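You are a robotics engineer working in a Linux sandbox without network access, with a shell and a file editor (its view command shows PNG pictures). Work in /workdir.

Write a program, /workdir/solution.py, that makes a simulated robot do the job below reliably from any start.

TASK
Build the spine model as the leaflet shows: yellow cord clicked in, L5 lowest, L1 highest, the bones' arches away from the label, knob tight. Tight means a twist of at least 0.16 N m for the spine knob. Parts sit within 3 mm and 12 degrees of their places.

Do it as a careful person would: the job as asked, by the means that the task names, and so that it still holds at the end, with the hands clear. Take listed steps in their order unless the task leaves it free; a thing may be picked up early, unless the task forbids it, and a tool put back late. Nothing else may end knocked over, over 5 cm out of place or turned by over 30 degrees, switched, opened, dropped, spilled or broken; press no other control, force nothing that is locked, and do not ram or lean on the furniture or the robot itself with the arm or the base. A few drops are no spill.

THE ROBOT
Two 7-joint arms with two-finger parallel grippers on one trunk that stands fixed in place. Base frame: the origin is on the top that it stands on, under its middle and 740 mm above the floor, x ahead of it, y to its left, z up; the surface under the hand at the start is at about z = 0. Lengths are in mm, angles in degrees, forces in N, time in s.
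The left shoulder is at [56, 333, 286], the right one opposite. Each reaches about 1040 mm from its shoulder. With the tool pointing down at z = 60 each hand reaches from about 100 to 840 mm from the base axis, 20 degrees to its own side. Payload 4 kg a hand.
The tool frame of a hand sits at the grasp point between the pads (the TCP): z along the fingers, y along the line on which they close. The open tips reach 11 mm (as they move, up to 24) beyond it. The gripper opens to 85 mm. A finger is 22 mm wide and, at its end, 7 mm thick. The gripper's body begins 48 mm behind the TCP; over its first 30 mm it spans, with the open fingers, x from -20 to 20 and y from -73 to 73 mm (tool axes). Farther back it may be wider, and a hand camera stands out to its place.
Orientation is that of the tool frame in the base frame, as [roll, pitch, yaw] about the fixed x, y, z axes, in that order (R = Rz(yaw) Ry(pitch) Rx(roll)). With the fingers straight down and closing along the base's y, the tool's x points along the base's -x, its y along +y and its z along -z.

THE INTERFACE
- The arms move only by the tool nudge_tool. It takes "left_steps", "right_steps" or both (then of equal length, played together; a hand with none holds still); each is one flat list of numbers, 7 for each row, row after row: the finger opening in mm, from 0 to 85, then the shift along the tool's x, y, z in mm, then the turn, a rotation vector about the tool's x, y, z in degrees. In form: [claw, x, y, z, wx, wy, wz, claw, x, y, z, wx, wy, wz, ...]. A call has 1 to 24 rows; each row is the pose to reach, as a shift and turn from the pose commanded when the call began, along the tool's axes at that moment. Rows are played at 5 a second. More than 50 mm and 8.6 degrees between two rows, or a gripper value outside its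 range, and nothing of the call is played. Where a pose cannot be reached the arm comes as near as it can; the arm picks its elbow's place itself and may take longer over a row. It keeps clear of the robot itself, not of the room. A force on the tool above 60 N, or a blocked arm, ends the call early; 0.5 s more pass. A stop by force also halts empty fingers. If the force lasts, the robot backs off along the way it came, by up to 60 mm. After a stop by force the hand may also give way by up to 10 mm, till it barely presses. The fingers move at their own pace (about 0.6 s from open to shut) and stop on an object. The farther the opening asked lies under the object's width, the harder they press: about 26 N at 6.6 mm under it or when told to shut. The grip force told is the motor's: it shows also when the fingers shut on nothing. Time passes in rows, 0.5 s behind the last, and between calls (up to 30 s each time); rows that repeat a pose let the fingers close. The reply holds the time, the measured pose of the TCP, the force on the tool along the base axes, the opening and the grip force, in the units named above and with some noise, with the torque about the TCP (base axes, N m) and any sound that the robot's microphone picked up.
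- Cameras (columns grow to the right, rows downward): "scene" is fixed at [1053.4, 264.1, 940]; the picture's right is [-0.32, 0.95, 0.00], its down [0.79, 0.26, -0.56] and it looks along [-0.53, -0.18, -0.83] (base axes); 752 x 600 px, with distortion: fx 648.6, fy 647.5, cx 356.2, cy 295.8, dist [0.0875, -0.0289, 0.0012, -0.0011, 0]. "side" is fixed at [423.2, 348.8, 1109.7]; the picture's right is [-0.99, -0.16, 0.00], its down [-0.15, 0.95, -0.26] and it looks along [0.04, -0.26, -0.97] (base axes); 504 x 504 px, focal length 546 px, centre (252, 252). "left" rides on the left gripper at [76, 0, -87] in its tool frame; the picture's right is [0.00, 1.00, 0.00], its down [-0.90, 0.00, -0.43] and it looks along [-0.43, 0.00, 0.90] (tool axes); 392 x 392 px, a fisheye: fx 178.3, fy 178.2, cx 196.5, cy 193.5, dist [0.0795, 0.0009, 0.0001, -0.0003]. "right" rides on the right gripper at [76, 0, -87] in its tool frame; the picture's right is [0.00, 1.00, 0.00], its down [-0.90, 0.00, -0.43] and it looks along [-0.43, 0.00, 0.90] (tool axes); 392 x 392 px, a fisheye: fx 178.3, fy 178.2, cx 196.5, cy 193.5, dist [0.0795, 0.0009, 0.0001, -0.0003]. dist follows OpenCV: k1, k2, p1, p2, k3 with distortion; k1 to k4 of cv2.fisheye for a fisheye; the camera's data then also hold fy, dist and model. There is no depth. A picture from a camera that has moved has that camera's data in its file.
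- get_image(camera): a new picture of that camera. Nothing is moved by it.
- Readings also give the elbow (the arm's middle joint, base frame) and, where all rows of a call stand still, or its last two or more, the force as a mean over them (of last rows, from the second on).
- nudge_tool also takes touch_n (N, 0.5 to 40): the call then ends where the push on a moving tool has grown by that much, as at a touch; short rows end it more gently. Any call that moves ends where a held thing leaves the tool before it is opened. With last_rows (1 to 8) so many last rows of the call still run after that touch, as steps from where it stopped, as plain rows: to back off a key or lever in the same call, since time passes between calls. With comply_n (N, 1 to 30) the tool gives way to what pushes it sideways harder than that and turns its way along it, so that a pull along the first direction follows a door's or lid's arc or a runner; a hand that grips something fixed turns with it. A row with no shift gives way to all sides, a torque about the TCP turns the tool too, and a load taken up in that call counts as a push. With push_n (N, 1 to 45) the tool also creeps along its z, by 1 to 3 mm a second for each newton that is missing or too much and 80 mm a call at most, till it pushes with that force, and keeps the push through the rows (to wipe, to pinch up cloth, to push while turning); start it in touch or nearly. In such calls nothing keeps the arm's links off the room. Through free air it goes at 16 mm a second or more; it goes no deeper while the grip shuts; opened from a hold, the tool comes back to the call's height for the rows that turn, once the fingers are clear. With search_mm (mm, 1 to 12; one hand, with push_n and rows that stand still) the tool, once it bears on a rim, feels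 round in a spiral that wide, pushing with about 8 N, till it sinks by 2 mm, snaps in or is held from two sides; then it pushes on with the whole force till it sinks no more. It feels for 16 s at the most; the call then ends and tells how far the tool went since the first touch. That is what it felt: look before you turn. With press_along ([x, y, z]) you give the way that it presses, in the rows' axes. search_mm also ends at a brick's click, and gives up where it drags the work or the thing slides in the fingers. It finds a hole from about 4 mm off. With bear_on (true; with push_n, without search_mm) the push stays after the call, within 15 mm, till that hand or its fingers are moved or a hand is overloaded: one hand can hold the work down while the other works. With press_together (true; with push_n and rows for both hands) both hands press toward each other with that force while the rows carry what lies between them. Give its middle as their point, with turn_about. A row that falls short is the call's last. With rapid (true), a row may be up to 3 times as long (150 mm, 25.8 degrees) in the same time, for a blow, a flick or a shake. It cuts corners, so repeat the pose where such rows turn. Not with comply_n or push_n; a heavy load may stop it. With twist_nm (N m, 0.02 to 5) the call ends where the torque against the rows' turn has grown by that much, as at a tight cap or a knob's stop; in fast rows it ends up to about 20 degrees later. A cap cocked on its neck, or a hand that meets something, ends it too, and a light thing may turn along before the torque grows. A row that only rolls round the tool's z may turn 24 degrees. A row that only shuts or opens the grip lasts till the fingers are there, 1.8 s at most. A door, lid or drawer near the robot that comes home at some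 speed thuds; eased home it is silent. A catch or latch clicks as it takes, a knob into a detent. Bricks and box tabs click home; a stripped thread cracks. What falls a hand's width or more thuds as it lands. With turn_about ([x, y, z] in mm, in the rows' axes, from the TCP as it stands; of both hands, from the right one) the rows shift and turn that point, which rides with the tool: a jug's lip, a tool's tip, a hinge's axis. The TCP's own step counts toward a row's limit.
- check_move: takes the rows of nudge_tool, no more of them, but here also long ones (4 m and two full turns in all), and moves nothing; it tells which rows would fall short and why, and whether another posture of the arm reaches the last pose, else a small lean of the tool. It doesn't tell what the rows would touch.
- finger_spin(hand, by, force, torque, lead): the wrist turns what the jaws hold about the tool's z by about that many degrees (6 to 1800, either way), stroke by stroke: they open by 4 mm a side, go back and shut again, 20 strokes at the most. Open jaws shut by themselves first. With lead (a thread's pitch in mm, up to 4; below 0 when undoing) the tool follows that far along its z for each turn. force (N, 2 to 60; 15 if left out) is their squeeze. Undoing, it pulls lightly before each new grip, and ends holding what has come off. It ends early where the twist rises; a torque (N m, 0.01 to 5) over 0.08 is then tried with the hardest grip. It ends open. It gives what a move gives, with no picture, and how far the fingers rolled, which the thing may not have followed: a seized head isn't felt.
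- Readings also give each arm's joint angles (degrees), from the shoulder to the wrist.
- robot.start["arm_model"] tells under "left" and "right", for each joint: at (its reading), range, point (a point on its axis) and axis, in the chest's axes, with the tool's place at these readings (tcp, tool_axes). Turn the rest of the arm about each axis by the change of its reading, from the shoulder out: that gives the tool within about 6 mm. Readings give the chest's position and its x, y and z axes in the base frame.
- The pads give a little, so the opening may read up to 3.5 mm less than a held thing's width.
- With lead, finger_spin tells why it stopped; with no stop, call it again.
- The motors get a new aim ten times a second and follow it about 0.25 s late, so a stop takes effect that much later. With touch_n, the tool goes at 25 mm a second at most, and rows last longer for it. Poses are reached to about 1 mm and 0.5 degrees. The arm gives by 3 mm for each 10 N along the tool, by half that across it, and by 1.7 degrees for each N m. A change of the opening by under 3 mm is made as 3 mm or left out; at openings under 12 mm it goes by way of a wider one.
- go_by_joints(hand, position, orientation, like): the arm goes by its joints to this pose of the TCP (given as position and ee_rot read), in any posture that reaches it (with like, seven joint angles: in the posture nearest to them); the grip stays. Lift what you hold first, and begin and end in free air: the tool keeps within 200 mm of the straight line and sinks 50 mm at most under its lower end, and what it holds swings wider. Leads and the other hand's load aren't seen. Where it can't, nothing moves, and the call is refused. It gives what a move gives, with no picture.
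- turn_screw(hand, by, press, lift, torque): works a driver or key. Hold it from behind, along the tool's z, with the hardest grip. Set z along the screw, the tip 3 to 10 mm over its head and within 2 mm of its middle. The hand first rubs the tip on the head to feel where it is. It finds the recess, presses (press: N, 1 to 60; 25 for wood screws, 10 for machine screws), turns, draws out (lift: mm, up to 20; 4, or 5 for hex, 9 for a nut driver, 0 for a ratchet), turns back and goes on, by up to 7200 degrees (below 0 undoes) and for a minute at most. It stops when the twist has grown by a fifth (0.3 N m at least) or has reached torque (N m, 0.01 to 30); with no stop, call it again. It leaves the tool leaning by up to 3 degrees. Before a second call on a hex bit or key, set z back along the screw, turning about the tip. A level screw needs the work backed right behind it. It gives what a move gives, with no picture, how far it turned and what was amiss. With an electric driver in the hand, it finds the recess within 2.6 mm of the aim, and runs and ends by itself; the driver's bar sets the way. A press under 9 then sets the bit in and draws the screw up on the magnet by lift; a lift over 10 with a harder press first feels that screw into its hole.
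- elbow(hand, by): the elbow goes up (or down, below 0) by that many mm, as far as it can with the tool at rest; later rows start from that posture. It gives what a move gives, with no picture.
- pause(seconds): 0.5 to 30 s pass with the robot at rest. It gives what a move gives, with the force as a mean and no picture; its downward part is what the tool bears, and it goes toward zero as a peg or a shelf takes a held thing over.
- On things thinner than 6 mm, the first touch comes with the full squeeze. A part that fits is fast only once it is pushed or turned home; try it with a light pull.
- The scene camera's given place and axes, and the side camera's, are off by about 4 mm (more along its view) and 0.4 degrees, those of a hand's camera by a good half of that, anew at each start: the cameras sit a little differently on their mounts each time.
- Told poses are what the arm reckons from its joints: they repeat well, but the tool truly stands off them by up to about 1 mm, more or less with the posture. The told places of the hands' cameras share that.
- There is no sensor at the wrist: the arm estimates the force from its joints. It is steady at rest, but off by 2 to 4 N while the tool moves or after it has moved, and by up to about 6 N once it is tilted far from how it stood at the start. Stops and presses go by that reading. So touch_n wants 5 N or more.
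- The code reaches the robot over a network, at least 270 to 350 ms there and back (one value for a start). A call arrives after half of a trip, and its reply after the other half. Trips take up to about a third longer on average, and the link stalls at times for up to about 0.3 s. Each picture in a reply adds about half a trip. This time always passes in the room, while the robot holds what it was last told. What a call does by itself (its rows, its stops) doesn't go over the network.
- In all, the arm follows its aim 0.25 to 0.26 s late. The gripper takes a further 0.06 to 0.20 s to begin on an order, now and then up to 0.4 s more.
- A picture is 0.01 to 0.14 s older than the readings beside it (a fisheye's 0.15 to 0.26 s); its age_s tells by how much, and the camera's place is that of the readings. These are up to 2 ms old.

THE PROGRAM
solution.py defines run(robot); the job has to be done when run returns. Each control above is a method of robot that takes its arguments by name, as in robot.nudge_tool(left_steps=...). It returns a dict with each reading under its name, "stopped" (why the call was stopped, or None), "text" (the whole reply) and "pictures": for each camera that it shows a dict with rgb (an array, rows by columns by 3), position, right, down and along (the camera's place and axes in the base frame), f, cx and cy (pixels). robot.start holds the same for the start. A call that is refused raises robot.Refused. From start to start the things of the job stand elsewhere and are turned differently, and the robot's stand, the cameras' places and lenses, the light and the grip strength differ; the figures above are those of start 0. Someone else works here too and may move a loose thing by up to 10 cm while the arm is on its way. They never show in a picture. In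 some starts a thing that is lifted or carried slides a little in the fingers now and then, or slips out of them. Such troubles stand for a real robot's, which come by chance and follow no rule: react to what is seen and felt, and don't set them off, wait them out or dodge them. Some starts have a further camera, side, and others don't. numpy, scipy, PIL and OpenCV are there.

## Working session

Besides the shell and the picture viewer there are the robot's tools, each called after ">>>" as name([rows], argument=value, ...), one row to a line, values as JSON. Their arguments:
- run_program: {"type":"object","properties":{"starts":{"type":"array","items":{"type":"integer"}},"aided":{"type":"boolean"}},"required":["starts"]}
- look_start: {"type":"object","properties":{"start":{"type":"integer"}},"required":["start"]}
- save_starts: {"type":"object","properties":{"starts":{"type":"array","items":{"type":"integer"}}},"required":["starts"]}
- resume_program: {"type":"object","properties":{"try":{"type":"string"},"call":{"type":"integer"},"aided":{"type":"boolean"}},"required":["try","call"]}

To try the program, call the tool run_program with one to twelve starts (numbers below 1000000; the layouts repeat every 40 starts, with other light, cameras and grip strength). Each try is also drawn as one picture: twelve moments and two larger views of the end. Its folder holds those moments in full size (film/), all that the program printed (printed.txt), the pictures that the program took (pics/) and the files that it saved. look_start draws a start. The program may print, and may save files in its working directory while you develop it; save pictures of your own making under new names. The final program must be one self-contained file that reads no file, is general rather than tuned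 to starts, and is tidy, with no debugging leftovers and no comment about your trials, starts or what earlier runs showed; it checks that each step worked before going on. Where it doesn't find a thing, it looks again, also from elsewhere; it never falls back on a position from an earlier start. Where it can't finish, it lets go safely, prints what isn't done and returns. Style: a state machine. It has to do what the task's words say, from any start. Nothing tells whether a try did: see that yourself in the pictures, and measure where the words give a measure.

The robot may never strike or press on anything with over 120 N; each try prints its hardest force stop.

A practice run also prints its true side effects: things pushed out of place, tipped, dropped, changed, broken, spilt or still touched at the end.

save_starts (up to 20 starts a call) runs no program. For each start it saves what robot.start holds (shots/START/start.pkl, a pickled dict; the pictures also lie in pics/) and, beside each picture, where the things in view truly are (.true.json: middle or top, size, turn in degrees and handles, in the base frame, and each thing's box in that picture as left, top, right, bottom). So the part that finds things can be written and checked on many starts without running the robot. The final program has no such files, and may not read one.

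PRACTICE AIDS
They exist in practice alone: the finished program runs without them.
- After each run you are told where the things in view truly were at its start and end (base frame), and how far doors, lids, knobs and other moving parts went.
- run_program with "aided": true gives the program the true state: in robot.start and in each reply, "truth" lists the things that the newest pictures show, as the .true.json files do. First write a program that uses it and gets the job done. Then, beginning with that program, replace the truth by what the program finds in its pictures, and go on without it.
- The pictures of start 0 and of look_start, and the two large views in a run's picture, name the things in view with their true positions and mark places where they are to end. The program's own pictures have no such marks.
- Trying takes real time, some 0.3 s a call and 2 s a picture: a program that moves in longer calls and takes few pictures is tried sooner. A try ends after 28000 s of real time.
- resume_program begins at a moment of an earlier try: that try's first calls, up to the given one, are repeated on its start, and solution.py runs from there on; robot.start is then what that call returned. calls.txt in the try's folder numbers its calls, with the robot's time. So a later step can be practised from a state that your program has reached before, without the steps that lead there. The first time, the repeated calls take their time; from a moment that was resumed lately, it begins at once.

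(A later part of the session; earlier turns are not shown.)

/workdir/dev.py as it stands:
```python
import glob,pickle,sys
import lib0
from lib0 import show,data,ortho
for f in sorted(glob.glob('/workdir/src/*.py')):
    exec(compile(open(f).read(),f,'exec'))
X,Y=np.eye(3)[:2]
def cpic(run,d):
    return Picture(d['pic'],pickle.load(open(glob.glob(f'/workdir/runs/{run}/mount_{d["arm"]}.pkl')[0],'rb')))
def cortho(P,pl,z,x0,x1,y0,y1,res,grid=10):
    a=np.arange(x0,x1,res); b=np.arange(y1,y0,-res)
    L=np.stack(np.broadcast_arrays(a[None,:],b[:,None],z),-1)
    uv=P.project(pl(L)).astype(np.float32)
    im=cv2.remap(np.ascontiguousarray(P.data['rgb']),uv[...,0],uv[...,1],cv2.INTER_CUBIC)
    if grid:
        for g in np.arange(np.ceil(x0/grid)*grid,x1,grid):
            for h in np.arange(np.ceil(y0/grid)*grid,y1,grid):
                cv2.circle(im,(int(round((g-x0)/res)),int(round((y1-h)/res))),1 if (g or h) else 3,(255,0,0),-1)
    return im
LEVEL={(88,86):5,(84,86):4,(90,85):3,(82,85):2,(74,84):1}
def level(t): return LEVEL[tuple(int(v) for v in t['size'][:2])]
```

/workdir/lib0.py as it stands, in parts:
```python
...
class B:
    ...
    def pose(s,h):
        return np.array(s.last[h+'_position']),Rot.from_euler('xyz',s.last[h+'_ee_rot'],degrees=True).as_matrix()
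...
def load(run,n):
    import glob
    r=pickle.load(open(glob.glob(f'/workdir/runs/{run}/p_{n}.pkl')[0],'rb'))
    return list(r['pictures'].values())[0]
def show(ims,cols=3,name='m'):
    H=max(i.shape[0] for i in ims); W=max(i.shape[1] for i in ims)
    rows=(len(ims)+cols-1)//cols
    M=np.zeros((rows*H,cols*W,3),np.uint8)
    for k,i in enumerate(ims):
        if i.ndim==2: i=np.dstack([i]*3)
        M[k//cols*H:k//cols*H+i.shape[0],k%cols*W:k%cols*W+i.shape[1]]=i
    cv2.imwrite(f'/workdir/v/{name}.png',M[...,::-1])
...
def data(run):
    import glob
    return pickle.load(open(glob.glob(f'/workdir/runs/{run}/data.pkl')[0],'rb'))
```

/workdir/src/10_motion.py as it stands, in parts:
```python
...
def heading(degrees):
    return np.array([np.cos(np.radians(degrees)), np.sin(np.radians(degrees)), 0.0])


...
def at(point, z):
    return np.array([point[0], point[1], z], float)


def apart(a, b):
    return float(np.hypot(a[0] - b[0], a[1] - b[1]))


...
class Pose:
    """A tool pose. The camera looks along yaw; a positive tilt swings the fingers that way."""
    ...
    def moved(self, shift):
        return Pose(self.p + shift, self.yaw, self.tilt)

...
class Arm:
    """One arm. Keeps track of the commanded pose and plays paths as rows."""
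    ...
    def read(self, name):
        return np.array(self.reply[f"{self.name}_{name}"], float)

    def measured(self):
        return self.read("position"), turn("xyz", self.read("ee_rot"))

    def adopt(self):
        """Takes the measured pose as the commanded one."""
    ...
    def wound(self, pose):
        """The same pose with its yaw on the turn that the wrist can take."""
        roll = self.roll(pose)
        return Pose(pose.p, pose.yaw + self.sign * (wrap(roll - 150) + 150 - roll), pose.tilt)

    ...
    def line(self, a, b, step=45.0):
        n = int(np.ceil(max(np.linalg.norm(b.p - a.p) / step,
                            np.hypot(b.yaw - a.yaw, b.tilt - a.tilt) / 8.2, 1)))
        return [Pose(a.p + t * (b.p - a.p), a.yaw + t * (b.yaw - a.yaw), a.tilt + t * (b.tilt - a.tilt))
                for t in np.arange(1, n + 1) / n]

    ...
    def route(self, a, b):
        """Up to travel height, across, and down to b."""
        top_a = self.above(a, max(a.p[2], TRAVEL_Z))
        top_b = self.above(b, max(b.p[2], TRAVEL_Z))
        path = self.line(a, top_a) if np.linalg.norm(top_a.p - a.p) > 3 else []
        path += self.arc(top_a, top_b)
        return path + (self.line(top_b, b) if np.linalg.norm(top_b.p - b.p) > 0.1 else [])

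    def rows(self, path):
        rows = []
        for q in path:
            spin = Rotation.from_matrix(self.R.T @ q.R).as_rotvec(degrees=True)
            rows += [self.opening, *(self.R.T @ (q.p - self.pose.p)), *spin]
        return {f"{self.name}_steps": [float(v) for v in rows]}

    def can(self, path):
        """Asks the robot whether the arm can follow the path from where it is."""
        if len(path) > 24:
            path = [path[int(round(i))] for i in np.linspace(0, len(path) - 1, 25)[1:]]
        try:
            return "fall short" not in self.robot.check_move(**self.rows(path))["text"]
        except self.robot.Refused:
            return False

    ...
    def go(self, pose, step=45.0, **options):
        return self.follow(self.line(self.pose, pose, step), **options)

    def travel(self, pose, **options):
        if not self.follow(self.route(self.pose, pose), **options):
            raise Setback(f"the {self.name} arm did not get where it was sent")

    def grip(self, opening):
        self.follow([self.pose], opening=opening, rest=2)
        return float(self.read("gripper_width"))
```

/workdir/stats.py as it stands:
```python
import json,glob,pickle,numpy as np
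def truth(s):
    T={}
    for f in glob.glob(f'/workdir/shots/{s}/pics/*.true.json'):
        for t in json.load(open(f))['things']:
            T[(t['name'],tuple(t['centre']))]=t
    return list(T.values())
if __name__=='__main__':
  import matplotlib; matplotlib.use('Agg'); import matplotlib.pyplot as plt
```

View /workdir/v/m.png

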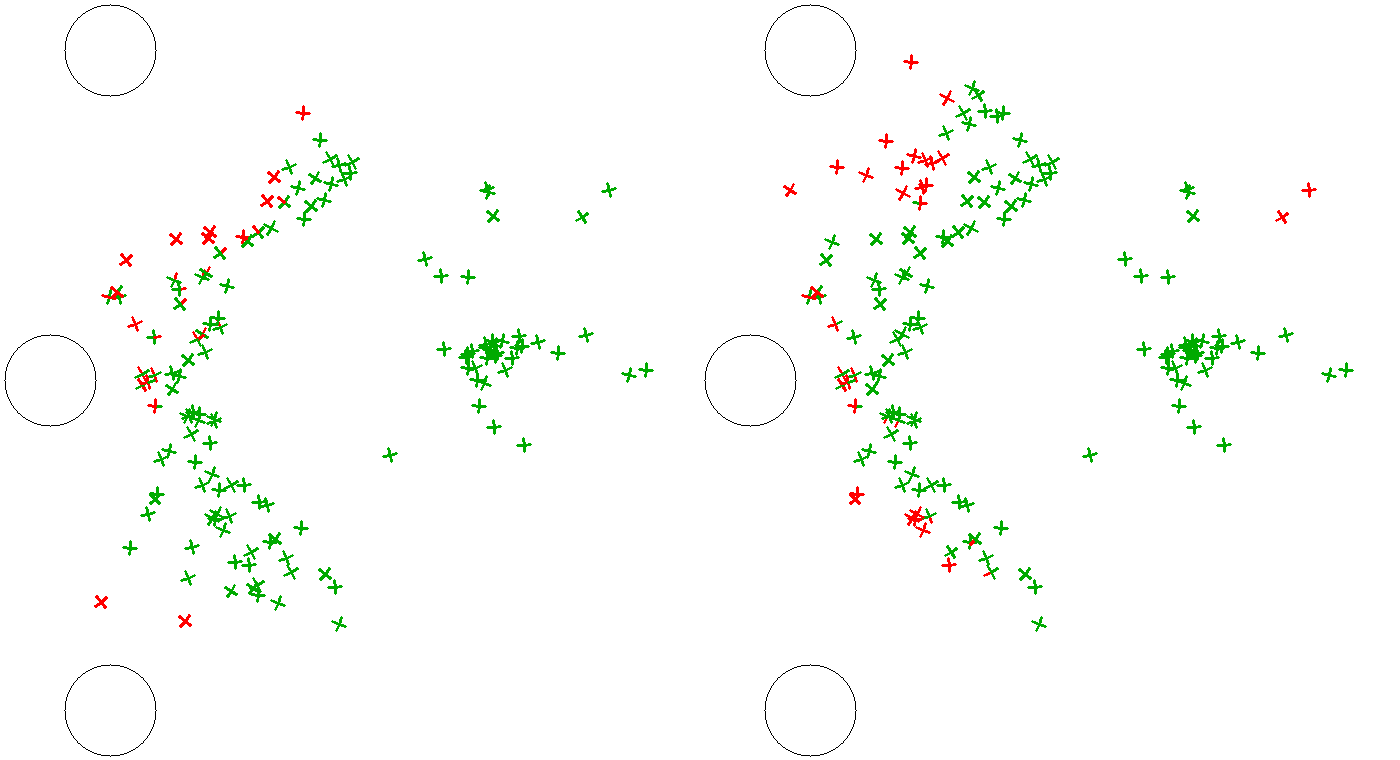

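```bash
cd /workdir; cat > /tmp/a.py <<'E'
from dev import *
import collections,re
O=data('011_start0')
by=collections.defaultdict(list)
for s,n,c,arm,k,r,roll,txt in O: by[(s,n,tuple(c[:2]))].append((arm,k,r,roll,'fall short' not in txt,txt))
for key,v in by.items():
    ok=[(a[0]+str(k)) for a,k,r,roll,g,t in v if g]
    if len(ok)==0:
        print(key)
        for a,k,r,roll,g,t in v[:2]: print('   ',roll,t.replace('hand would fall short','').replace('no clear posture reaches the last pose from here','NP').replace('it does with the tool turned by','').replace('degrees about the base axes','').replace('the arm would meet','').replace('another posture of the arm reaches the last pose','AP'))
E
python - < /tmp/a.py 2>&1 | grep -v Warn; ls runs/011_start0/ runs/011_start0/film
```

```text
(0, 'spinal disc', (153.0, 187.0))
    18 right : row 19 (row 19:  the other arm; short by 17.0 mm and 132.0 degrees; AP)
    288 right : row 19 (row 19:  the other arm; short by 36.0 mm and 3.0 degrees; AP)
(1, 'spinal disc', (161.0, 318.0))
    87 right : row 19, 20, 21, 22, 23, 24 (row 19:  the other arm; short by 53.0 mm and 4.0 degrees; NP;  [3.0, 30.0, 0.0] )
    -3 right : row 19, 20, 21, 22, 23, 24 (row 19:  the other arm; short by 53.0 mm and 7.0 degrees; NP)
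(3, 'spinal disc', (135.0, -241.0))
    135 left : row 21, 22, 23, 24 (row 21:  the other arm; short by 40.0 mm and 0.0 degrees; NP;  [-30.0, -4.0, 0.0] )
    225 left : row 20, 21, 22, 23, 24 (row 20:  the other arm; short by 30.0 mm and 0.0 degrees; NP;  [-30.0, -4.0, 0.0] )
(3, 'spinal disc', (152.0, 212.0))
    172 right : row 19 (row 19:  the other arm; short by 55.0 mm and 1.0 degrees; AP)
    82 right : row 19, 20 (row 19:  the other arm; short by 54.0 mm and 5.0 degrees; AP)
(3, 'spinal disc', (51.0, -222.0))
    314 left : row 20, 21, 22, 23, 24 (row 20:  the other arm; short by 20.0 mm and 1.0 degrees; AP)
    44 left : row 21, 22, 23, 24 (row 21:  the other arm; short by 15.0 mm and 0.0 degrees; AP)
(11, 'spinal disc', (182.0, 217.0))
    67 right : row 19 (row 19:  the other arm; short by 32.0 mm and 3.0 degrees; AP)
    -23 right : row 19 (row 19:  the other arm; short by 35.0 mm and 6.0 degrees; AP)
(12, 'sacrum', (136.0, 239.0))
    -2 right : row 19, 20, 21, 22, 23, 24 (row 19:  the other arm; short by 44.0 mm and 7.0 degrees; AP)
    268 right : row 19, 20, 21, 22, 23, 24 (row 19:  the other arm; short by 42.0 mm and 2.0 degrees; AP)
(16, 'sacrum', (87.0, 213.0))
    270 right : row 18, 19, 20, 21, 22, 23, 24 (row 18:  the other arm; short by 25.0 mm and 1.0 degrees; NP;  [15.0, -1.0, 0.0] )
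    180 right : row 18, 19, 20, 21, 22, 23, 24 (row 18:  the other arm; short by 25.0 mm and 1.0 degrees; NP;  [11.0, 10.0, 0.0] )
(16, 'spinal disc', (172.0, 193.0))
    156 right : row 19 (row 19:  the other arm; short by 25.0 mm and 1.0 degrees; AP)
    66 right : row 19 (row 19:  the other arm; short by 25.0 mm and 3.0 degrees; AP)
(17, 'spinal disc', (116.0, 205.0))
    282 right : row 19, 20, 21, 22, 23, 24 (row 19:  the other arm; short by 81.0 mm and 5.0 degrees; AP)
    192 right : row 19, 20, 21, 22, 23, 24 (row 19:  the other arm; short by 81.0 mm and 0.0 degrees; AP)
(20, 'spinal disc', (176.0, 195.0))
    171 right : row 19 (row 19:  the other arm; short by 24.0 mm and 1.0 degrees; AP)
    81 right : row 19 (row 19:  the other arm; short by 22.0 mm and 2.0 degrees; AP)
(26, 'spinal disc', (192.0, 222.0))
    316 right : row 19 (row 19:  the other arm; short by 28.0 mm and 3.0 degrees; AP)
    226 right : row 19 (row 19:  the other arm; short by 28.0 mm and 1.0 degrees; AP)
(28, 'spinal disc', (175.0, 220.0))
    325 right : row 19 (row 19:  the other arm; short by 42.0 mm and 4.0 degrees; AP)
    235 right : row 19 (row 19:  the other arm; short by 42.0 mm and 1.0 degrees; AP)
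(35, 'spine knob', (197.0, 282.0))
    193 right : row 19 (row 19:  the other arm; short by 9.0 mm and 0.0 degrees; AP)
    103 right : row 19, 21, 22, 23, 24 (row 19:  the other arm; short by 9.0 mm and 1.0 degrees; NP;  [-5.0, 14.0, 0.0] )
(37, 'spinal disc', (164.0, 224.0))
    94 right : row 19, 20 (row 19:  the other arm; short by 52.0 mm and 5.0 degrees; AP)
    4 right : row 19, 21, 22, 23, 24 (row 19:  the other arm; short by 55.0 mm and 9.0 degrees; AP)
(39, 'spinal disc', (40.0, 190.0))
    304 right : row 18, 19, 20 (row 18:  the other arm; short by 5.0 mm and 0.0 degrees; AP)
    214 right : row 18, 19, 20, 21, 22, 23, 24 (row 18:  the other arm; short by 7.0 mm and 0.0 degrees; AP)
runs/011_start0/:
calls.txt
data.pkl
film
film.png
pics
printed.txt
solution.py

runs/011_start0/film:
00_0s.png
01_22s.png
02_42s.png
03_68s.png
04_88s.png
05_109s.png
06_135s.png
07_167s.png
08_205s.png
09_266s.png
10_327s.png
11_402s.png
```

View /workdir/runs/011_start0/film/05_109s.png

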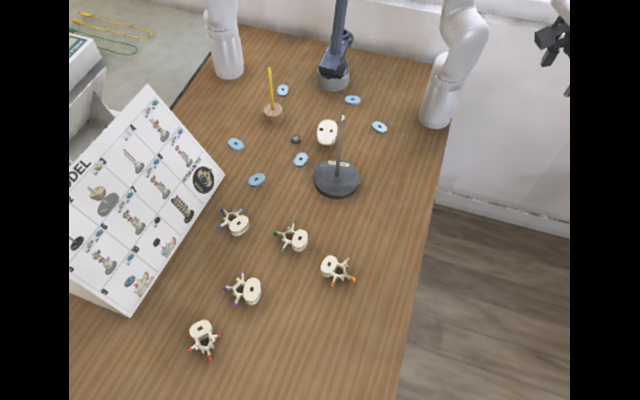

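```bash
cd /workdir; head -c 1500 runs/011_start0/calls.txt
```

```text
1 1.3 s nudge_tool
2 2.6 s nudge_tool
3 6.8 s nudge_tool
4 10.8 s nudge_tool
5 11.2 s check_move
6 11.5 s check_move
7 11.8 s check_move
8 12.2 s check_move
9 12.5 s check_move
10 12.8 s check_move
11 13.2 s check_move
12 13.5 s check_move
13 13.9 s check_move
14 14.2 s check_move
15 14.6 s check_move
16 14.9 s check_move
17 15.2 s check_move
18 15.6 s check_move
19 15.9 s check_move
20 16.2 s check_move
21 16.6 s check_move
22 16.9 s check_move
23 17.3 s check_move
24 17.6 s check_move
25 17.9 s check_move
26 18.3 s check_move
27 18.6 s check_move
28 19.0 s check_move
29 19.3 s check_move
30 19.6 s check_move
31 20.0 s check_move
32 20.3 s check_move
33 20.7 s check_move
34 21.0 s check_move
35 21.3 s check_move
36 21.7 s check_move
37 22.0 s check_move
38 22.3 s check_move
39 22.7 s check_move
40 23.0 s check_move
41 23.4 s check_move
42 23.7 s check_move
43 24.0 s check_move
44 24.4 s check_move
45 24.7 s check_move
46 25.1 s check_move
47 25.4 s check_move
48 25.7 s check_move
49 26.1 s check_move
50 26.4 s check_move
51 26.7 s check_move
52 27.1 s check_move
53 27.4 s check_move
54 27.7 s check_move
55 28.1 s check_move
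56 28.4 s check_move
57 28.8 s check_move
58 29.1 s check_move
59 29.4 s check_move
60 29.8 s check_move
61 30.1 s check_move
62 30.4 s check_move
63 30.8 s check_move
64 31.1 s check_move
65 31.5 s check_move
66 31.8 s check_move
67 32.1 s check_move
68 32.5 s check_move
69 32.8 s check_move
70 33.1 s check_move
71 33.5 s check_move
72 33.8 s check_move
```

```bash
cd /workdir; cat > /tmp/a.py <<'E'
from dev import *
ims=[]
for s in (1,2,5,7,9,13,18,21,41,1006,50011,999977):
    st=pickle.load(open(f'shots/{s}/start.pkl','rb'))
    ims.append(cv2.resize(st['pictures']['scene']['rgb'],None,fx=.55,fy=.55,interpolation=cv2.INTER_AREA))
show(ims,4)
for s in range(0,40,4):
    st=pickle.load(open(f'shots/{s}/start.pkl','rb'))
    print(st['left_position'],st['left_elbow'],st['right_position'],st['right_elbow'],st['pictures']['scene']['position'])
E
python - < /tmp/a.py 2>&1 | grep -v Warn
```

```text
[427.6, 336.2, 276.4] [167.8, 499.1, 655.9] [453.2, -77.1, 316.1] [225.1, -288.2, 671.0] [1053.4  264.1  940. ]
[458.3, 292.2, 294.1] [273.0, 544.8, 577.9] [452.1, -84.1, 262.4] [231.0, -286.1, 667.9] [1114.8  444.3  844.9]
[408.4, 211.4, 354.9] [202.0, 447.9, 664.0] [432.9, -156.3, 256.2] [211.0, -349.1, 677.9] [1339.7  554.7  954.5]
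[363.2, 97.6, 344.8] [135.1, 309.8, 698.9] [420.5, -186.5, 338.9] [177.0, -382.0, 687.0] [1231.1  553.6 1014.9]
[467.9, 277.3, 289.6] [206.9, 442.1, 663.8] [424.1, -178.2, 328.2] [174.1, -363.1, 689.0] [1125.9  441.1  862. ]
[372.0, 270.2, 348.0] [111.1, 443.0, 687.9] [452.2, -82.3, 312.4] [216.0, -285.0, 674.0] [946.2 452.8 948.8]
[504.3, 202.1, 251.3] [273.2, 399.0, 642.0] [493.2, -228.7, 267.6] [261.0, -432.0, 640.9] [1238.6  484.1  666.9]
[487.9, 240.2, 273.9] [238.9, 418.0, 656.0] [487.6, -240.3, 278.7] [244.0, -428.1, 652.1] [1171.7  190.9  779.7]
[493.0, 386.9, 254.9] [227.0, 250.9, 664.2] [481.3, -549.3, 283.5] [251.9, -343.8, 660.0] [1215.5  412.8 1301.4]
[433.0, 156.6, 319.7] [219.1, 384.1, 672.0] [496.0, -223.5, 294.0] [258.1, -425.0, 645.0] [1017.9  408.3  955.5]
```

View /workdir/v/m.png

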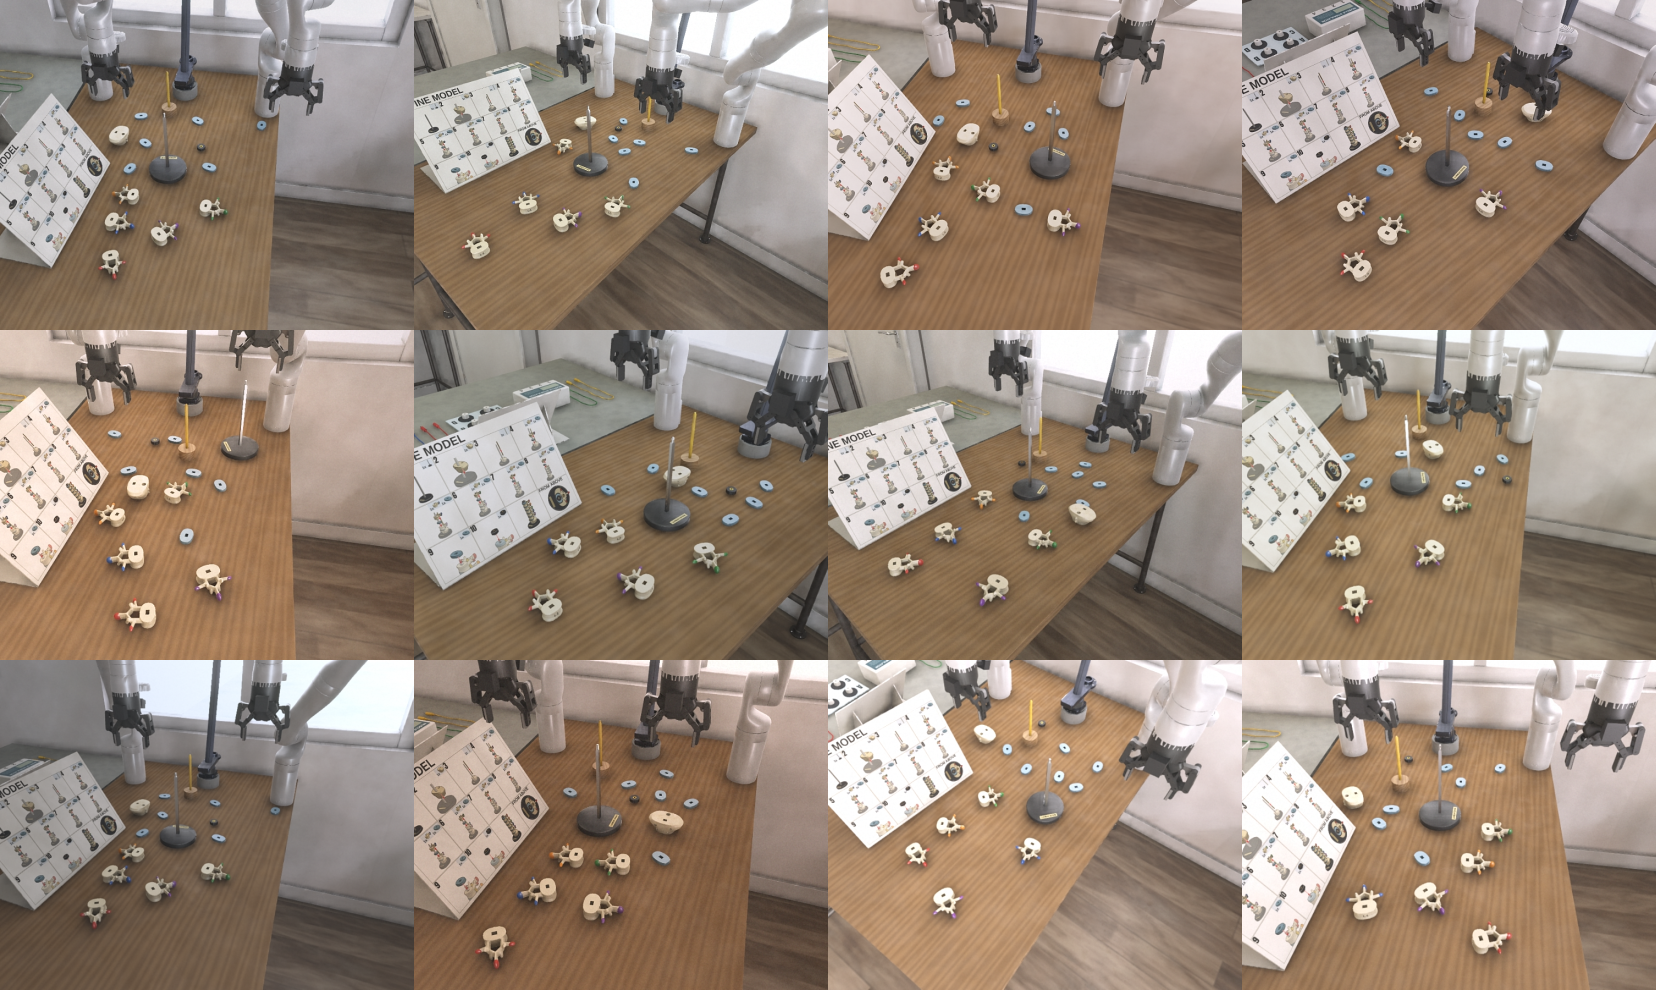

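```bash
cd /workdir; cat > solution.py <<'E'
exec(open('/workdir/src/10_motion.py').read())
import pickle,sys
sys.path.insert(0,'/workdir')
from stats import truth
def run(robot):
    L,R=Arm(robot,'left'),Arm(robot,'right')
    def park(a):
        a.travel(a.wound(Pose(at(a.shoulder,360)+470*heading(a.sign*62),a.sign*(62+150)))); print(a.read('elbow'),a.read('joint angles'))
    for a in (L,R): a.go(a.pose.level(max(a.pose.p[2],330)))
    park(R); park(L)
    out=[]
    def chk(a,path):
        if len(path) > 24:
            path = [path[int(round(i))] for i in np.linspace(0, len(path) - 1, 25)[1:]]
        try: return robot.check_move(**a.rows(path))['text']
        except robot.Refused as e: return 'fall short refused '+str(e)
    O=pickle.load(open('/workdir/runs/011_start0/data.pkl','rb'))
    n_ok={}
    for s,n,c,arm,k,r,roll,txt in O: n_ok[(s,tuple(c))]=n_ok.get((s,tuple(c)),0)+('fall short' not in txt)
    for s in range(40):
        for t in truth(s):
            c=t['centre']; n=t['name']
            if n_ok.get((s,tuple(c)),9)>2: continue
            z={'spinal disc':22,'sacrum':33,'spine knob':24}[n]
            good=0
            for tilts in ((0,),(-15,15),(-30,30)):
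              for a in (L,R):
                for tilt in tilts:
                  for k in range(4):
                    if n=='sacrum' and k%2: continue
                    q=a.wound(Pose(at(c,z),t['yaw']+90*k,tilt))
                    if apart(q.p-a.hand_length*q.R[:,2],a.shoulder)<215: continue
                    a.opening=62 if k%2 or n=='sacrum' else 45
                    txt=chk(a,a.route(a.pose,q)); good+='fall short' not in txt
                    out.append((s,n,c,a.name,k,tilt,round(a.roll(q)),txt))
              if good>=3: break
        pickle.dump(out,open('data.pkl','wb'))
    print(len(out))
E
cat > /tmp/b.py <<'E'
from dev import *
import collections,re
O=data('012_start0')
by=collections.defaultdict(list)
for s,n,c,arm,k,r,roll,txt in O: by[(s,n,tuple(c[:2]))].append((arm,k,r,roll,'fall short' not in txt,txt))
for key,v in by.items():
    print(key,[f'{a[0]}{k}:{r}' for a,k,r,roll,g,t in v if g])
E
```

```text
(no output)
```

>>> run_program(starts=[0])

```text
start 0: the program ran to its end; ended at 126 s after 324 calls; force stops 0; side effects: none; picture: runs/012_start0/film.png
truly, at the start (base frame, mm): spine stand middle [375.0, 121.0, 121.0], turned -82.0 degrees; sacrum middle [240.0, 53.0, 18.0], turned -172.0 degrees; spinal disc middle [69.0, 83.0, 5.0], turned -74.0 degrees; vertebra middle [744.0, 7.0, 15.0], turned -169.0 degrees; spinal disc middle [98.0, -134.0, 5.0], turned -164.0 degrees; vertebra middle [582.0, -87.0, 15.0], turned 155.0 degrees; spinal disc middle [153.0, 187.0, 5.0], turned 62.0 degrees; vertebra middle [584.0, 65.0, 15.0], turned 180.0 degrees; spinal disc middle [445.0, -80.0, 5.0], turned 148.0 degrees; vertebra middle [633.0, 202.0, 15.0], turned -12.0 degrees; spinal disc middle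 [347.0, -183.0, 5.0], turned -108.0 degrees; vertebra middle [871.0, -19.0, 15.0], turned -45.0 degrees; spinal disc middle [341.0, 9.0, 5.0], turned -4.0 degrees; yellow nerve cord middle [209.0, -122.0, 96.0], turned -87.0 degrees; spine knob middle [277.0, -28.0, 8.0], turned 160.0 degrees; leaflet middle [657.0, -276.0, 133.0], turned 176.0 degrees
truly, at the end (base frame, mm): spine stand middle [375.0, 121.0, 121.0], turned -82.0 degrees; sacrum middle [240.0, 53.0, 18.0], turned -172.0 degrees; spinal disc middle [69.0, 83.0, 5.0], turned -74.0 degrees; vertebra middle [744.0, 7.0, 15.0], turned -169.0 degrees; spinal disc middle [98.0, -134.0, 5.0], turned -164.0 degrees; vertebra middle [582.0, -87.0, 15.0], turned 155.0 degrees; spinal disc middle [153.0, 187.0, 5.0], turned 62.0 degrees; vertebra middle [584.0, 65.0, 15.0], turned 180.0 degrees; spinal disc middle [445.0, -80.0, 5.0], turned 148.0 degrees; vertebra middle [633.0, 202.0, 15.0], turned -12.0 degrees; spinal disc middle [347.0, -183.0, 5.0], turned -108.0 degrees; vertebra middle [871.0, -19.0, 15.0], turned -45.0 degrees; spinal disc middle [341.0, 9.0, 5.0], turned -4.0 degrees; yellow nerve cord middle [209.0, -122.0, 96.0], turned -87.0 degrees; spine knob middle [277.0, -28.0, 8.0], turned 160.0 degrees; muscle stimulator middle [245.0, -790.0, 37.0], turned 0.0 degrees
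[ 181.  -446.9  672.1] [-41.7  23.1  32.7  70.5 -12.1  89.7  40.3]
[ 95.7 492.9 672. ] [-75.6  23.7 -22.   68.6   8.5  89.5  23. ]
318
```

```bash
cd /workdir; python - < /tmp/b.py
```

```text
(0, 'spinal disc', (153.0, 187.0)) ['r1:0', 'r2:0', 'l3:-15', 'l1:15', 'r1:-15', 'r2:-15', 'r1:15', 'r2:15']
(1, 'spinal disc', (161.0, 318.0)) ['r2:15', 'l0:-30', 'l2:30']
(3, 'spinal disc', (135.0, -241.0)) ['l2:15', 'l0:-30', 'l2:30', 'r0:-30', 'r2:30']
(3, 'spinal disc', (152.0, 212.0)) ['r0:0', 'r3:0', 'r0:-15', 'r3:-15', 'r3:15']
(3, 'spinal disc', (51.0, -222.0)) ['l3:-30', 'r3:-30', 'r0:30', 'r1:30']
(10, 'spinal disc', (67.0, 88.0)) ['l1:0', 'r0:0', 'r1:0', 'r2:0']
(11, 'spinal disc', (182.0, 217.0)) ['r2:0', 'r3:0', 'l3:-15', 'l1:15', 'r2:-15', 'r3:-15', 'r2:15']
(12, 'sacrum', (136.0, 239.0)) ['r2:-15', 'l2:-30', 'l0:30', 'r2:-30']
(12, 'spine knob', (105.0, -26.0)) ['l2:0', 'r2:0', 'l2:-15', 'l2:15', 'r2:-15', 'r2:15']
(16, 'sacrum', (87.0, 213.0)) []
(16, 'spinal disc', (172.0, 193.0)) ['r0:0', 'r3:0', 'l0:-15', 'l2:15', 'r0:-15', 'r3:-15', 'r3:15']
(17, 'spinal disc', (116.0, 205.0)) ['r0:0', 'r0:-15', 'r1:-15', 'r0:15']
(20, 'spinal disc', (176.0, 195.0)) ['r0:0', 'r3:0', 'l0:-15', 'l1:-15', 'l2:15', 'l3:15', 'r0:-15', 'r3:-15', 'r0:15', 'r3:15']
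(26, 'spinal disc', (192.0, 222.0)) ['r0:0', 'r1:0', 'r2:0']
(28, 'sacrum', (98.0, -2.0)) []
(28, 'spinal disc', (175.0, 220.0)) ['r0:0', 'r1:0', 'r2:0']
(35, 'spinal disc', (85.0, 56.0)) ['l1:0', 'r1:0', 'l1:15', 'r1:15']
(35, 'spine knob', (197.0, 282.0)) ['r0:0', 'r3:0', 'r0:-15', 'r0:15', 'r3:15']
(36, 'spinal disc', (170.0, 177.0)) ['r2:0', 'r3:0', 'l0:-15', 'l3:-15', 'l1:15', 'l2:15', 'r2:-15', 'r3:-15', 'r2:15', 'r3:15']
(37, 'spinal disc', (164.0, 224.0)) ['r2:0', 'r3:0', 'r2:-15', 'r3:-15', 'r2:15', 'r3:15']
(39, 'spinal disc', (40.0, 190.0)) ['r0:0', 'r2:0', 'r0:-15', 'r1:-15', 'r2:-15', 'r0:15', 'r2:15']
```

```bash
cd /workdir; cat > solution.py <<'E'
exec(open('/workdir/src/10_motion.py').read())
import pickle,sys
sys.path.insert(0,'/workdir')
from stats import truth
def run(robot):
    L,R=Arm(robot,'left'),Arm(robot,'right')
    def park(a):
        a.travel(a.wound(Pose(at(a.shoulder,360)+470*heading(a.sign*62),a.sign*(62+150))))
    for a in (L,R): a.go(a.pose.level(max(a.pose.p[2],330)))
    park(R); park(L)
    out=[]
    def chk(a,path):
        if len(path) > 24:
            path = [path[int(round(i))] for i in np.linspace(0, len(path) - 1, 25)[1:]]
        try: return robot.check_move(**a.rows(path))['text']
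        except robot.Refused as e: return 'fall short refused '+str(e)
    for s in (16,28):
        for t in truth(s):
            c=t['centre']; n=t['name']
            if n!='sacrum': continue
            print(t)
            for a in (L,R):
                for tilt in (0,-15,15,-30,30,-45,45):
                  for k in (-45,-30,-15,0,15,30,45,135,150,165,180,195,210,225):
                    q=a.wound(Pose(at(c,33),t['yaw']+k,tilt))
                    if apart(q.p-a.hand_length*q.R[:,2],a.shoulder)<215: continue
                    a.opening=80
                    pre=q.moved(-100*q.R[:,2])
                    txt=chk(a,a.route(a.pose,pre)+a.line(pre,q))
                    out.append((s,n,c,a.name,k,tilt,round(a.roll(q)),txt))
    pickle.dump(out,open('data.pkl','wb'))
E
sed -i 's/012_/013_/' /tmp/b.py
```

```text
(no output)
```

>>> run_program(starts=[16])

```text
start 16: the program ran to its end; ended at 112 s after 294 calls; force stops 0; side effects: none; picture: runs/013_start16/film.png
truly, at the start (base frame, mm): spine stand middle [427.0, 0.0, 121.0], turned 179.0 degrees; sacrum middle [87.0, 213.0, 18.0], turned 177.0 degrees; spinal disc middle [172.0, 193.0, 5.0], turned -78.0 degrees; vertebra middle [519.0, 200.0, 15.0], turned 36.0 degrees; spinal disc middle [107.0, -114.0, 5.0], turned -97.0 degrees; vertebra middle [619.0, -88.0, 15.0], turned 151.0 degrees; spinal disc middle [289.0, -174.0, 5.0], turned 139.0 degrees; vertebra middle [683.0, 177.0, 15.0], turned -14.0 degrees; spinal disc middle [304.0, 45.0, 5.0], turned 77.0 degrees; vertebra middle [588.0, 55.0, 15.0], turned -3.0 degrees; spinal disc middle [407.0, -173.0, 5.0], turned 48.0 degrees; vertebra middle [880.0, 19.0, 15.0], turned -163.0 degrees; spinal disc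 middle [396.0, 153.0, 5.0], turned -56.0 degrees; yellow nerve cord middle [201.0, -172.0, 96.0], turned -59.0 degrees; spine knob middle [122.0, 7.0, 8.0], turned -81.0 degrees; cord block middle [201.0, -172.0, 16.0], turned -149.0 degrees
truly, at the end (base frame, mm): spine stand middle [427.0, 0.0, 121.0], turned 179.0 degrees; sacrum middle [87.0, 213.0, 18.0], turned 177.0 degrees; spinal disc middle [172.0, 193.0, 5.0], turned -78.0 degrees; vertebra middle [519.0, 200.0, 15.0], turned 36.0 degrees; spinal disc middle [107.0, -114.0, 5.0], turned -97.0 degrees; vertebra middle [619.0, -88.0, 15.0], turned 151.0 degrees; spinal disc middle [289.0, -174.0, 5.0], turned 139.0 degrees; vertebra middle [683.0, 177.0, 15.0], turned -14.0 degrees; spinal disc middle [304.0, 45.0, 5.0], turned 77.0 degrees; vertebra middle [588.0, 55.0, 15.0], turned -3.0 degrees; spinal disc middle [407.0, -173.0, 5.0], turned 48.0 degrees; vertebra middle [880.0, 19.0, 15.0], turned -163.0 degrees; spinal disc middle [396.0, 153.0, 5.0], turned -56.0 degrees; yellow nerve cord middle [201.0, -172.0, 96.0], turned -59.0 degrees; spine knob middle [122.0, 7.0, 8.0], turned -81.0 degrees; muscle stimulator middle [245.0, -790.0, 37.0], turned 0.0 degrees
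{'name': 'sacrum', 'centre': [87.0, 213.0, 18.0], 'size': [88.0, 56.0, 36.0], 'yaw': 177.0, 'tilt': 0, 'foot_top_z': [0.0, 36.0], 'box': [142, -29, 177, -12]}
{'name': 'sacrum', 'centre': [98.0, -2.0, 18.0], 'size': [88.0, 56.0, 36.0], 'yaw': -77.0, 'tilt': 0, 'foot_top_z': [0.0, 36.0], 'box': [69, -12, 85, -5]}
```

```bash
cd /workdir; sed -i 's/013_start0/013_start16/' /tmp/b.py; python - < /tmp/b.py
```

```text
(16, 'sacrum', (87.0, 213.0)) ['l45:-30', 'l135:-30', 'l150:-30', 'l165:-30', 'l-45:30', 'l-30:30', 'l-15:30', 'l225:30', 'l135:-45', 'l150:-45', 'l165:-45', 'l180:-45', 'l-45:45', 'l-30:45', 'l-15:45', 'l0:45', 'r-45:0', 'r-30:0', 'r45:-15', 'r135:-15', 'r150:-15', 'r-45:15', 'r-30:15', 'r-15:15', 'r30:-30', 'r45:-30', 'r135:-30', 'r150:-30', 'r-45:30', 'r-30:30', 'r-15:30', 'r0:30', 'r135:-45', 'r150:-45', 'r-45:45', 'r-30:45', 'r-15:45']
(28, 'sacrum', (98.0, -2.0)) ['l210:0', 'l225:0', 'l210:-15', 'l225:-15', 'l210:15', 'l225:15', 'l210:30', 'l225:30', 'l210:45', 'l225:45', 'r30:0', 'r45:0', 'r210:0', 'r225:0', 'r30:-15', 'r45:-15', 'r210:-15', 'r225:-15', 'r30:15', 'r210:15', 'r225:15', 'r30:-30', 'r45:-30', 'r210:30', 'r225:30', 'r30:-45', 'r45:-45', 'r210:45', 'r225:45']
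```

```bash
cd /workdir; cat > solution.py <<'E'
exec(open('/workdir/src/10_motion.py').read())
import pickle,sys
def run(robot):
    L,R=Arm(robot,'left'),Arm(robot,'right')
    T=robot.start['truth']; D=[]
    def pic(a,tag):
        r=robot.get_image(camera=a.name)
        D.append(dict(tag=tag,arm=a.name,pic=r['pictures'][a.name],truth=r['truth'],tool=a.measured(),joints=a.read('joint angles')))
        print(tag,[(t['name'],t['centre'],t['yaw'],t['tilt']) for t in r['truth'] if t['name'] in('spine knob','spine stand')])
        pickle.dump(D,open('data.pkl','wb'))
    def park(a):
        a.travel(a.wound(Pose(at(a.shoulder,360)+470*heading(a.sign*62),a.sign*(62+150))))
    for a in (L,R): a.go(a.pose.level(max(a.pose.p[2],330)))
    park(R)
    kn=[t for t in T if t['name']=='spine knob'][0]; st=[t for t in T if t['name']=='spine stand'][0]
    a=L
    q=a.wound(Pose(at(kn['centre'],70),90))
    a.travel(q,opening=45); pic(a,'knob_pre')
    a.go(q.level(25.5)); print(a.grip(0)); pic(a,'knob_h0')
    a.go(q.level(100)); pic(a,'knob_h')
    q=a.wound(Pose(at(st['centre'],280),120))
    a.travel(q.moved(40*heading(120))); pic(a,'knob_side')
    a.go(q); pic(a,'knob_over')
    a.go(q.level(255),touch_n=5); print(a.reply['text']); pic(a,'knob_on')
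    for i in range(4):
        r=robot.finger_spin(hand='left',by=1800,lead=1,torque=0.2,force=15); print(r['text']); a.reply=r; a.adopt(); pic(a,'spun')
        if r['stopped']: break
    a.go(a.pose.level(320),opening=60); pic(a,'end')
E
```

```text
(no output)
```

>>> run_program(starts=[0], aided=true)

```text
start 0: the program ran to its end; ended at 208 s after 25 calls; force stops 0; side effects: none; picture: runs/014_start0/film.png
truly, at the start (base frame, mm): spine stand middle [375.0, 121.0, 121.0], turned -82.0 degrees; sacrum middle [240.0, 53.0, 18.0], turned -172.0 degrees; spinal disc middle [69.0, 83.0, 5.0], turned -74.0 degrees; vertebra middle [744.0, 7.0, 15.0], turned -169.0 degrees; spinal disc middle [98.0, -134.0, 5.0], turned -164.0 degrees; vertebra middle [582.0, -87.0, 15.0], turned 155.0 degrees; spinal disc middle [153.0, 187.0, 5.0], turned 62.0 degrees; vertebra middle [584.0, 65.0, 15.0], turned 180.0 degrees; spinal disc middle [445.0, -80.0, 5.0], turned 148.0 degrees; vertebra middle [633.0, 202.0, 15.0], turned -12.0 degrees; spinal disc middle [347.0, -183.0, 5.0], turned -108.0 degrees; vertebra middle [871.0, -19.0, 15.0], turned -45.0 degrees; spinal disc middle [341.0, 9.0, 5.0], turned -4.0 degrees; yellow nerve cord middle [209.0, -122.0, 96.0], turned -87.0 degrees; spine knob middle [277.0, -28.0, 8.0], turned 160.0 degrees; leaflet middle [657.0, -276.0, 133.0], turned 176.0 degrees
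truly, at the end (base frame, mm): spine stand middle [374.0, 121.0, 121.0], turned -82.0 degrees; sacrum middle [240.0, 53.0, 18.0], turned -172.0 degrees; spinal disc middle [69.0, 83.0, 5.0], turned -74.0 degrees; vertebra middle [744.0, 7.0, 15.0], turned -169.0 degrees; spinal disc middle [98.0, -134.0, 5.0], turned -164.0 degrees; vertebra middle [582.0, -87.0, 15.0], turned 155.0 degrees; spinal disc middle [153.0, 187.0, 5.0], turned 62.0 degrees; vertebra middle [584.0, 65.0, 15.0], turned 180.0 degrees; spinal disc middle [445.0, -80.0, 5.0], turned 148.0 degrees; vertebra middle [633.0, 202.0, 15.0], turned -12.0 degrees; spinal disc middle [347.0, -183.0, 5.0], turned -108.0 degrees; vertebra middle [871.0, -19.0, 15.0], turned -45.0 degrees; spinal disc middle [341.0, 9.0, 5.0], turned -4.0 degrees; yellow nerve cord middle [209.0, -122.0, 96.0], turned -87.0 degrees; spine knob middle [374.0, 121.0, 238.0], turned -162.0 degrees; muscle stimulator middle [245.0, -790.0, 37.0], turned 0.0 degrees
-745.3, 359.8]
right_ee_rot: [-179.8, 0.1, -31.9]
right_force: [-1.0, 0.9, -0.6]
right_mean force: [-1.05, 0.92, -0.82]
right_ft_torque: [-0.02, 0.02, 0.09]
right_gripper_width: 85.3
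right_grip_force: 0.2
right_joint angles: [-42.1, 23.3, 32.7, 70.2, -12.4, 90.1, 40.8]
right_elbow: [180.9, -447.9, 671.0]
chest position: [0.0, -0.1, 285.7]
chest axes: [[1.0, 0.0, 0.0], [0.0, 1.0, 0.0], [0.0, 0.0, 1.0]]
fingers rolled: 850.0
strokes: 6
spun [('spine stand', [375.0, 121.0, 121.0], -82.0, 0), ('spine knob', [375.0, 121.0, 241.0], 62.0, 0)]
time: 151.9
left_position: [374.8, 121.5, 255.8]
left_ee_rot: [179.5, 0.0, 99.6]
left_force: [1.7, 0.2, -0.8]
left_mean force: [1.58, 0.09, -0.79]
left_ft_torque: [-0.08, 0.03, 0.09]
left_gripper_width: 43.9
left_grip_force: 0.0
left_joint angles: [-17.6, 47.7, -96.7, 100.8, 47.8, 87.6, 175.5]
left_elbow: [349.1, 435.0, 573.9]
right_position: [281.4, -745.3, 359.8]
right_ee_rot: [-179.8, 0.1, -31.9]
right_force: [-1.0, 1.0, -0.9]
right_mean force: [-0.97, 0.93, -0.82]
right_ft_torque: [0.0, 0.01, 0.07]
right_gripper_width: 85.3
right_grip_force: 0.0
right_joint angles: [-42.1, 23.3, 32.7, 70.2, -12.4, 90.1, 40.8]
right_elbow: [180.9, -447.9, 671.0]
chest position: [0.0, -0.1, 285.7]
chest axes: [[1.0, 0.0, 0.0], [0.0, 1.0, 0.0], [0.0, 0.0, 1.0]]
fingers rolled: 790.0
strokes: 5
spun [('spine stand', [374.0, 121.0, 121.0], -82.0, 0), ('spine knob', [374.0, 121.0, 239.0], -6.0, 0)]
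time: 205.1
left_position: [374.7, 121.9, 253.6]
left_ee_rot: [-179.4, 0.9, -176.2]
left_force: [1.8, 1.6, -2.5]
left_mean force: [1.85, 1.6, -2.49]
left_ft_torque: [-0.32, 0.04, -0.04]
left_gripper_width: 43.9
left_grip_force: 0.0
left_joint angles: [-16.5, 27.4, -71.6, 101.8, 28.1, 70.2, 113.4]
left_elbow: [238.0, 393.2, 661.9]
right_position: [281.4, -745.3, 359.8]
right_ee_rot: [-179.8, 0.1, -31.9]
right_force: [-0.8, 0.8, -0.8]
right_mean force: [-1.02, 0.86, -0.72]
right_ft_torque: [0.02, 0.04, 0.09]
right_gripper_width: 85.3
right_grip_force: 0.1
right_joint angles: [-42.1, 23.3, 32.7, 70.2, -12.4, 90.1, 40.8]
right_elbow: [180.9, -447.9, 671.0]
chest position: [0.0, -0.1, 285.7]
chest axes: [[1.0, 0.0, 0.0], [0.0, 1.0, 0.0], [0.0, 0.0, 1.0]]
fingers rolled: 502.0
strokes: 5
stopped: the twist at the wrist rose to the torque asked for
spun [('spine stand', [374.0, 121.0, 121.0], -82.0, 0), ('spine knob', [374.0, 121.0, 238.0], -162.0, 0)]
end [('spine stand', [374.0, 121.0, 121.0], -82.0, 0), ('spine knob', [374.0, 121.0, 238.0], -162.0, 0)]
```

```bash
cd /workdir; cat runs/014*/printed.txt | grep -v -e '^right_' -e '^chest' -e elbow
```

```text
knob_pre [('spine stand', [375.0, 121.0, 121.0], -82.0, 0), ('spine knob', [277.0, -28.0, 8.0], 160.0, 0)]
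29.2
knob_h0 [('spine stand', [375.0, 121.0, 121.0], -82.0, 0), ('spine knob', [276.0, -28.0, 8.0], 161.0, 0)]
knob_h [('spine stand', [375.0, 121.0, 121.0], -82.0, 0), ('spine knob', [276.0, -28.0, 83.0], 161.0, 0)]
knob_side [('spine stand', [375.0, 121.0, 121.0], -82.0, 0), ('spine knob', [355.0, 156.0, 262.0], -169.0, 1)]
knob_over [('spine stand', [375.0, 121.0, 121.0], -82.0, 0), ('spine knob', [374.0, 121.0, 262.0], -169.0, 1)]
time: 27.8
left_position: [375.0, 121.2, 261.7]
left_ee_rot: [-180.0, 0.0, -60.1]
left_force: [0.0, 0.2, 0.8]
left_ft_torque: [-0.05, -0.25, 0.06]
left_gripper_width: 29.2
left_grip_force: 25.6
left_joint angles: [48.4, 12.3, 18.5, 101.8, -4.2, 66.5, 31.4]
left joints allow a turn about the tool's z of: [150.0, -270.0]
stopped in row 1 (left hand): the force on the tool changed by as much as was asked; the commanded pose now lies on the row's line, as far along as the tool got
knob_on [('spine stand', [375.0, 121.0, 121.0], -82.0, 0), ('spine knob', [375.0, 121.0, 244.0], -169.0, 0)]
time: 89.8
left_position: [374.9, 121.7, 258.4]
left_ee_rot: [-180.0, 0.0, 169.4]
left_force: [2.2, 0.1, -0.1]
left_mean force: [2.1, -0.01, -0.04]
left_ft_torque: [-0.07, 0.21, -0.01]
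left_gripper_width: 43.9
left_grip_force: 0.0
left_joint angles: [5.0, 15.9, -36.1, 100.7, 10.1, 66.7, 146.6]
fingers rolled: 850.0
strokes: 6
spun [('spine stand', [375.0, 121.0, 121.0], -82.0, 0), ('spine knob', [375.0, 121.0, 241.0], 62.0, 0)]
time: 151.9
left_position: [374.8, 121.5, 255.8]
left_ee_rot: [179.5, 0.0, 99.6]
left_force: [1.7, 0.2, -0.8]
left_mean force: [1.58, 0.09, -0.79]
left_ft_torque: [-0.08, 0.03, 0.09]
left_gripper_width: 43.9
left_grip_force: 0.0
left_joint angles: [-17.6, 47.7, -96.7, 100.8, 47.8, 87.6, 175.5]
fingers rolled: 790.0
strokes: 5
spun [('spine stand', [374.0, 121.0, 121.0], -82.0, 0), ('spine knob', [374.0, 121.0, 239.0], -6.0, 0)]
time: 205.1
left_position: [374.7, 121.9, 253.6]
left_ee_rot: [-179.4, 0.9, -176.2]
left_force: [1.8, 1.6, -2.5]
left_mean force: [1.85, 1.6, -2.49]
left_ft_torque: [-0.32, 0.04, -0.04]
left_gripper_width: 43.9
left_grip_force: 0.0
left_joint angles: [-16.5, 27.4, -71.6, 101.8, 28.1, 70.2, 113.4]
fingers rolled: 502.0
strokes: 5
stopped: the twist at the wrist rose to the torque asked for
spun [('spine stand', [374.0, 121.0, 121.0], -82.0, 0), ('spine knob', [374.0, 121.0, 238.0], -162.0, 0)]
end [('spine stand', [374.0, 121.0, 121.0], -82.0, 0), ('spine knob', [374.0, 121.0, 238.0], -162.0, 0)]
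```

```bash
cd /workdir; tail -8 runs/014*/calls.txt; cat > solution.py <<'E'
exec(open('/workdir/src/10_motion.py').read())
def run(robot):
    def st(r): print('   ',[(t['name'],t['centre'],t['yaw']) for t in r['truth'] if t['name'] in('spine knob','spine stand')])
    st(robot.get_image(camera='left'))
    for tq in (0.2,0.25,0.3,0.35,0.45,0.6):
        r=robot.finger_spin(hand='left',by=40,lead=1,torque=tq,force=25); print(tq,r['text'].split('chest axes')[1].split('\n')[1:],r['left_ft_torque'])
        st(robot.get_image(camera='left'))
    print(r.keys())
E
```

```text
18 89.8 s finger_spin
19 90.1 s get_image
20 151.9 s finger_spin
21 152.3 s get_image
22 205.1 s finger_spin
23 205.5 s get_image
24 207.1 s nudge_tool
25 207.4 s get_image
```

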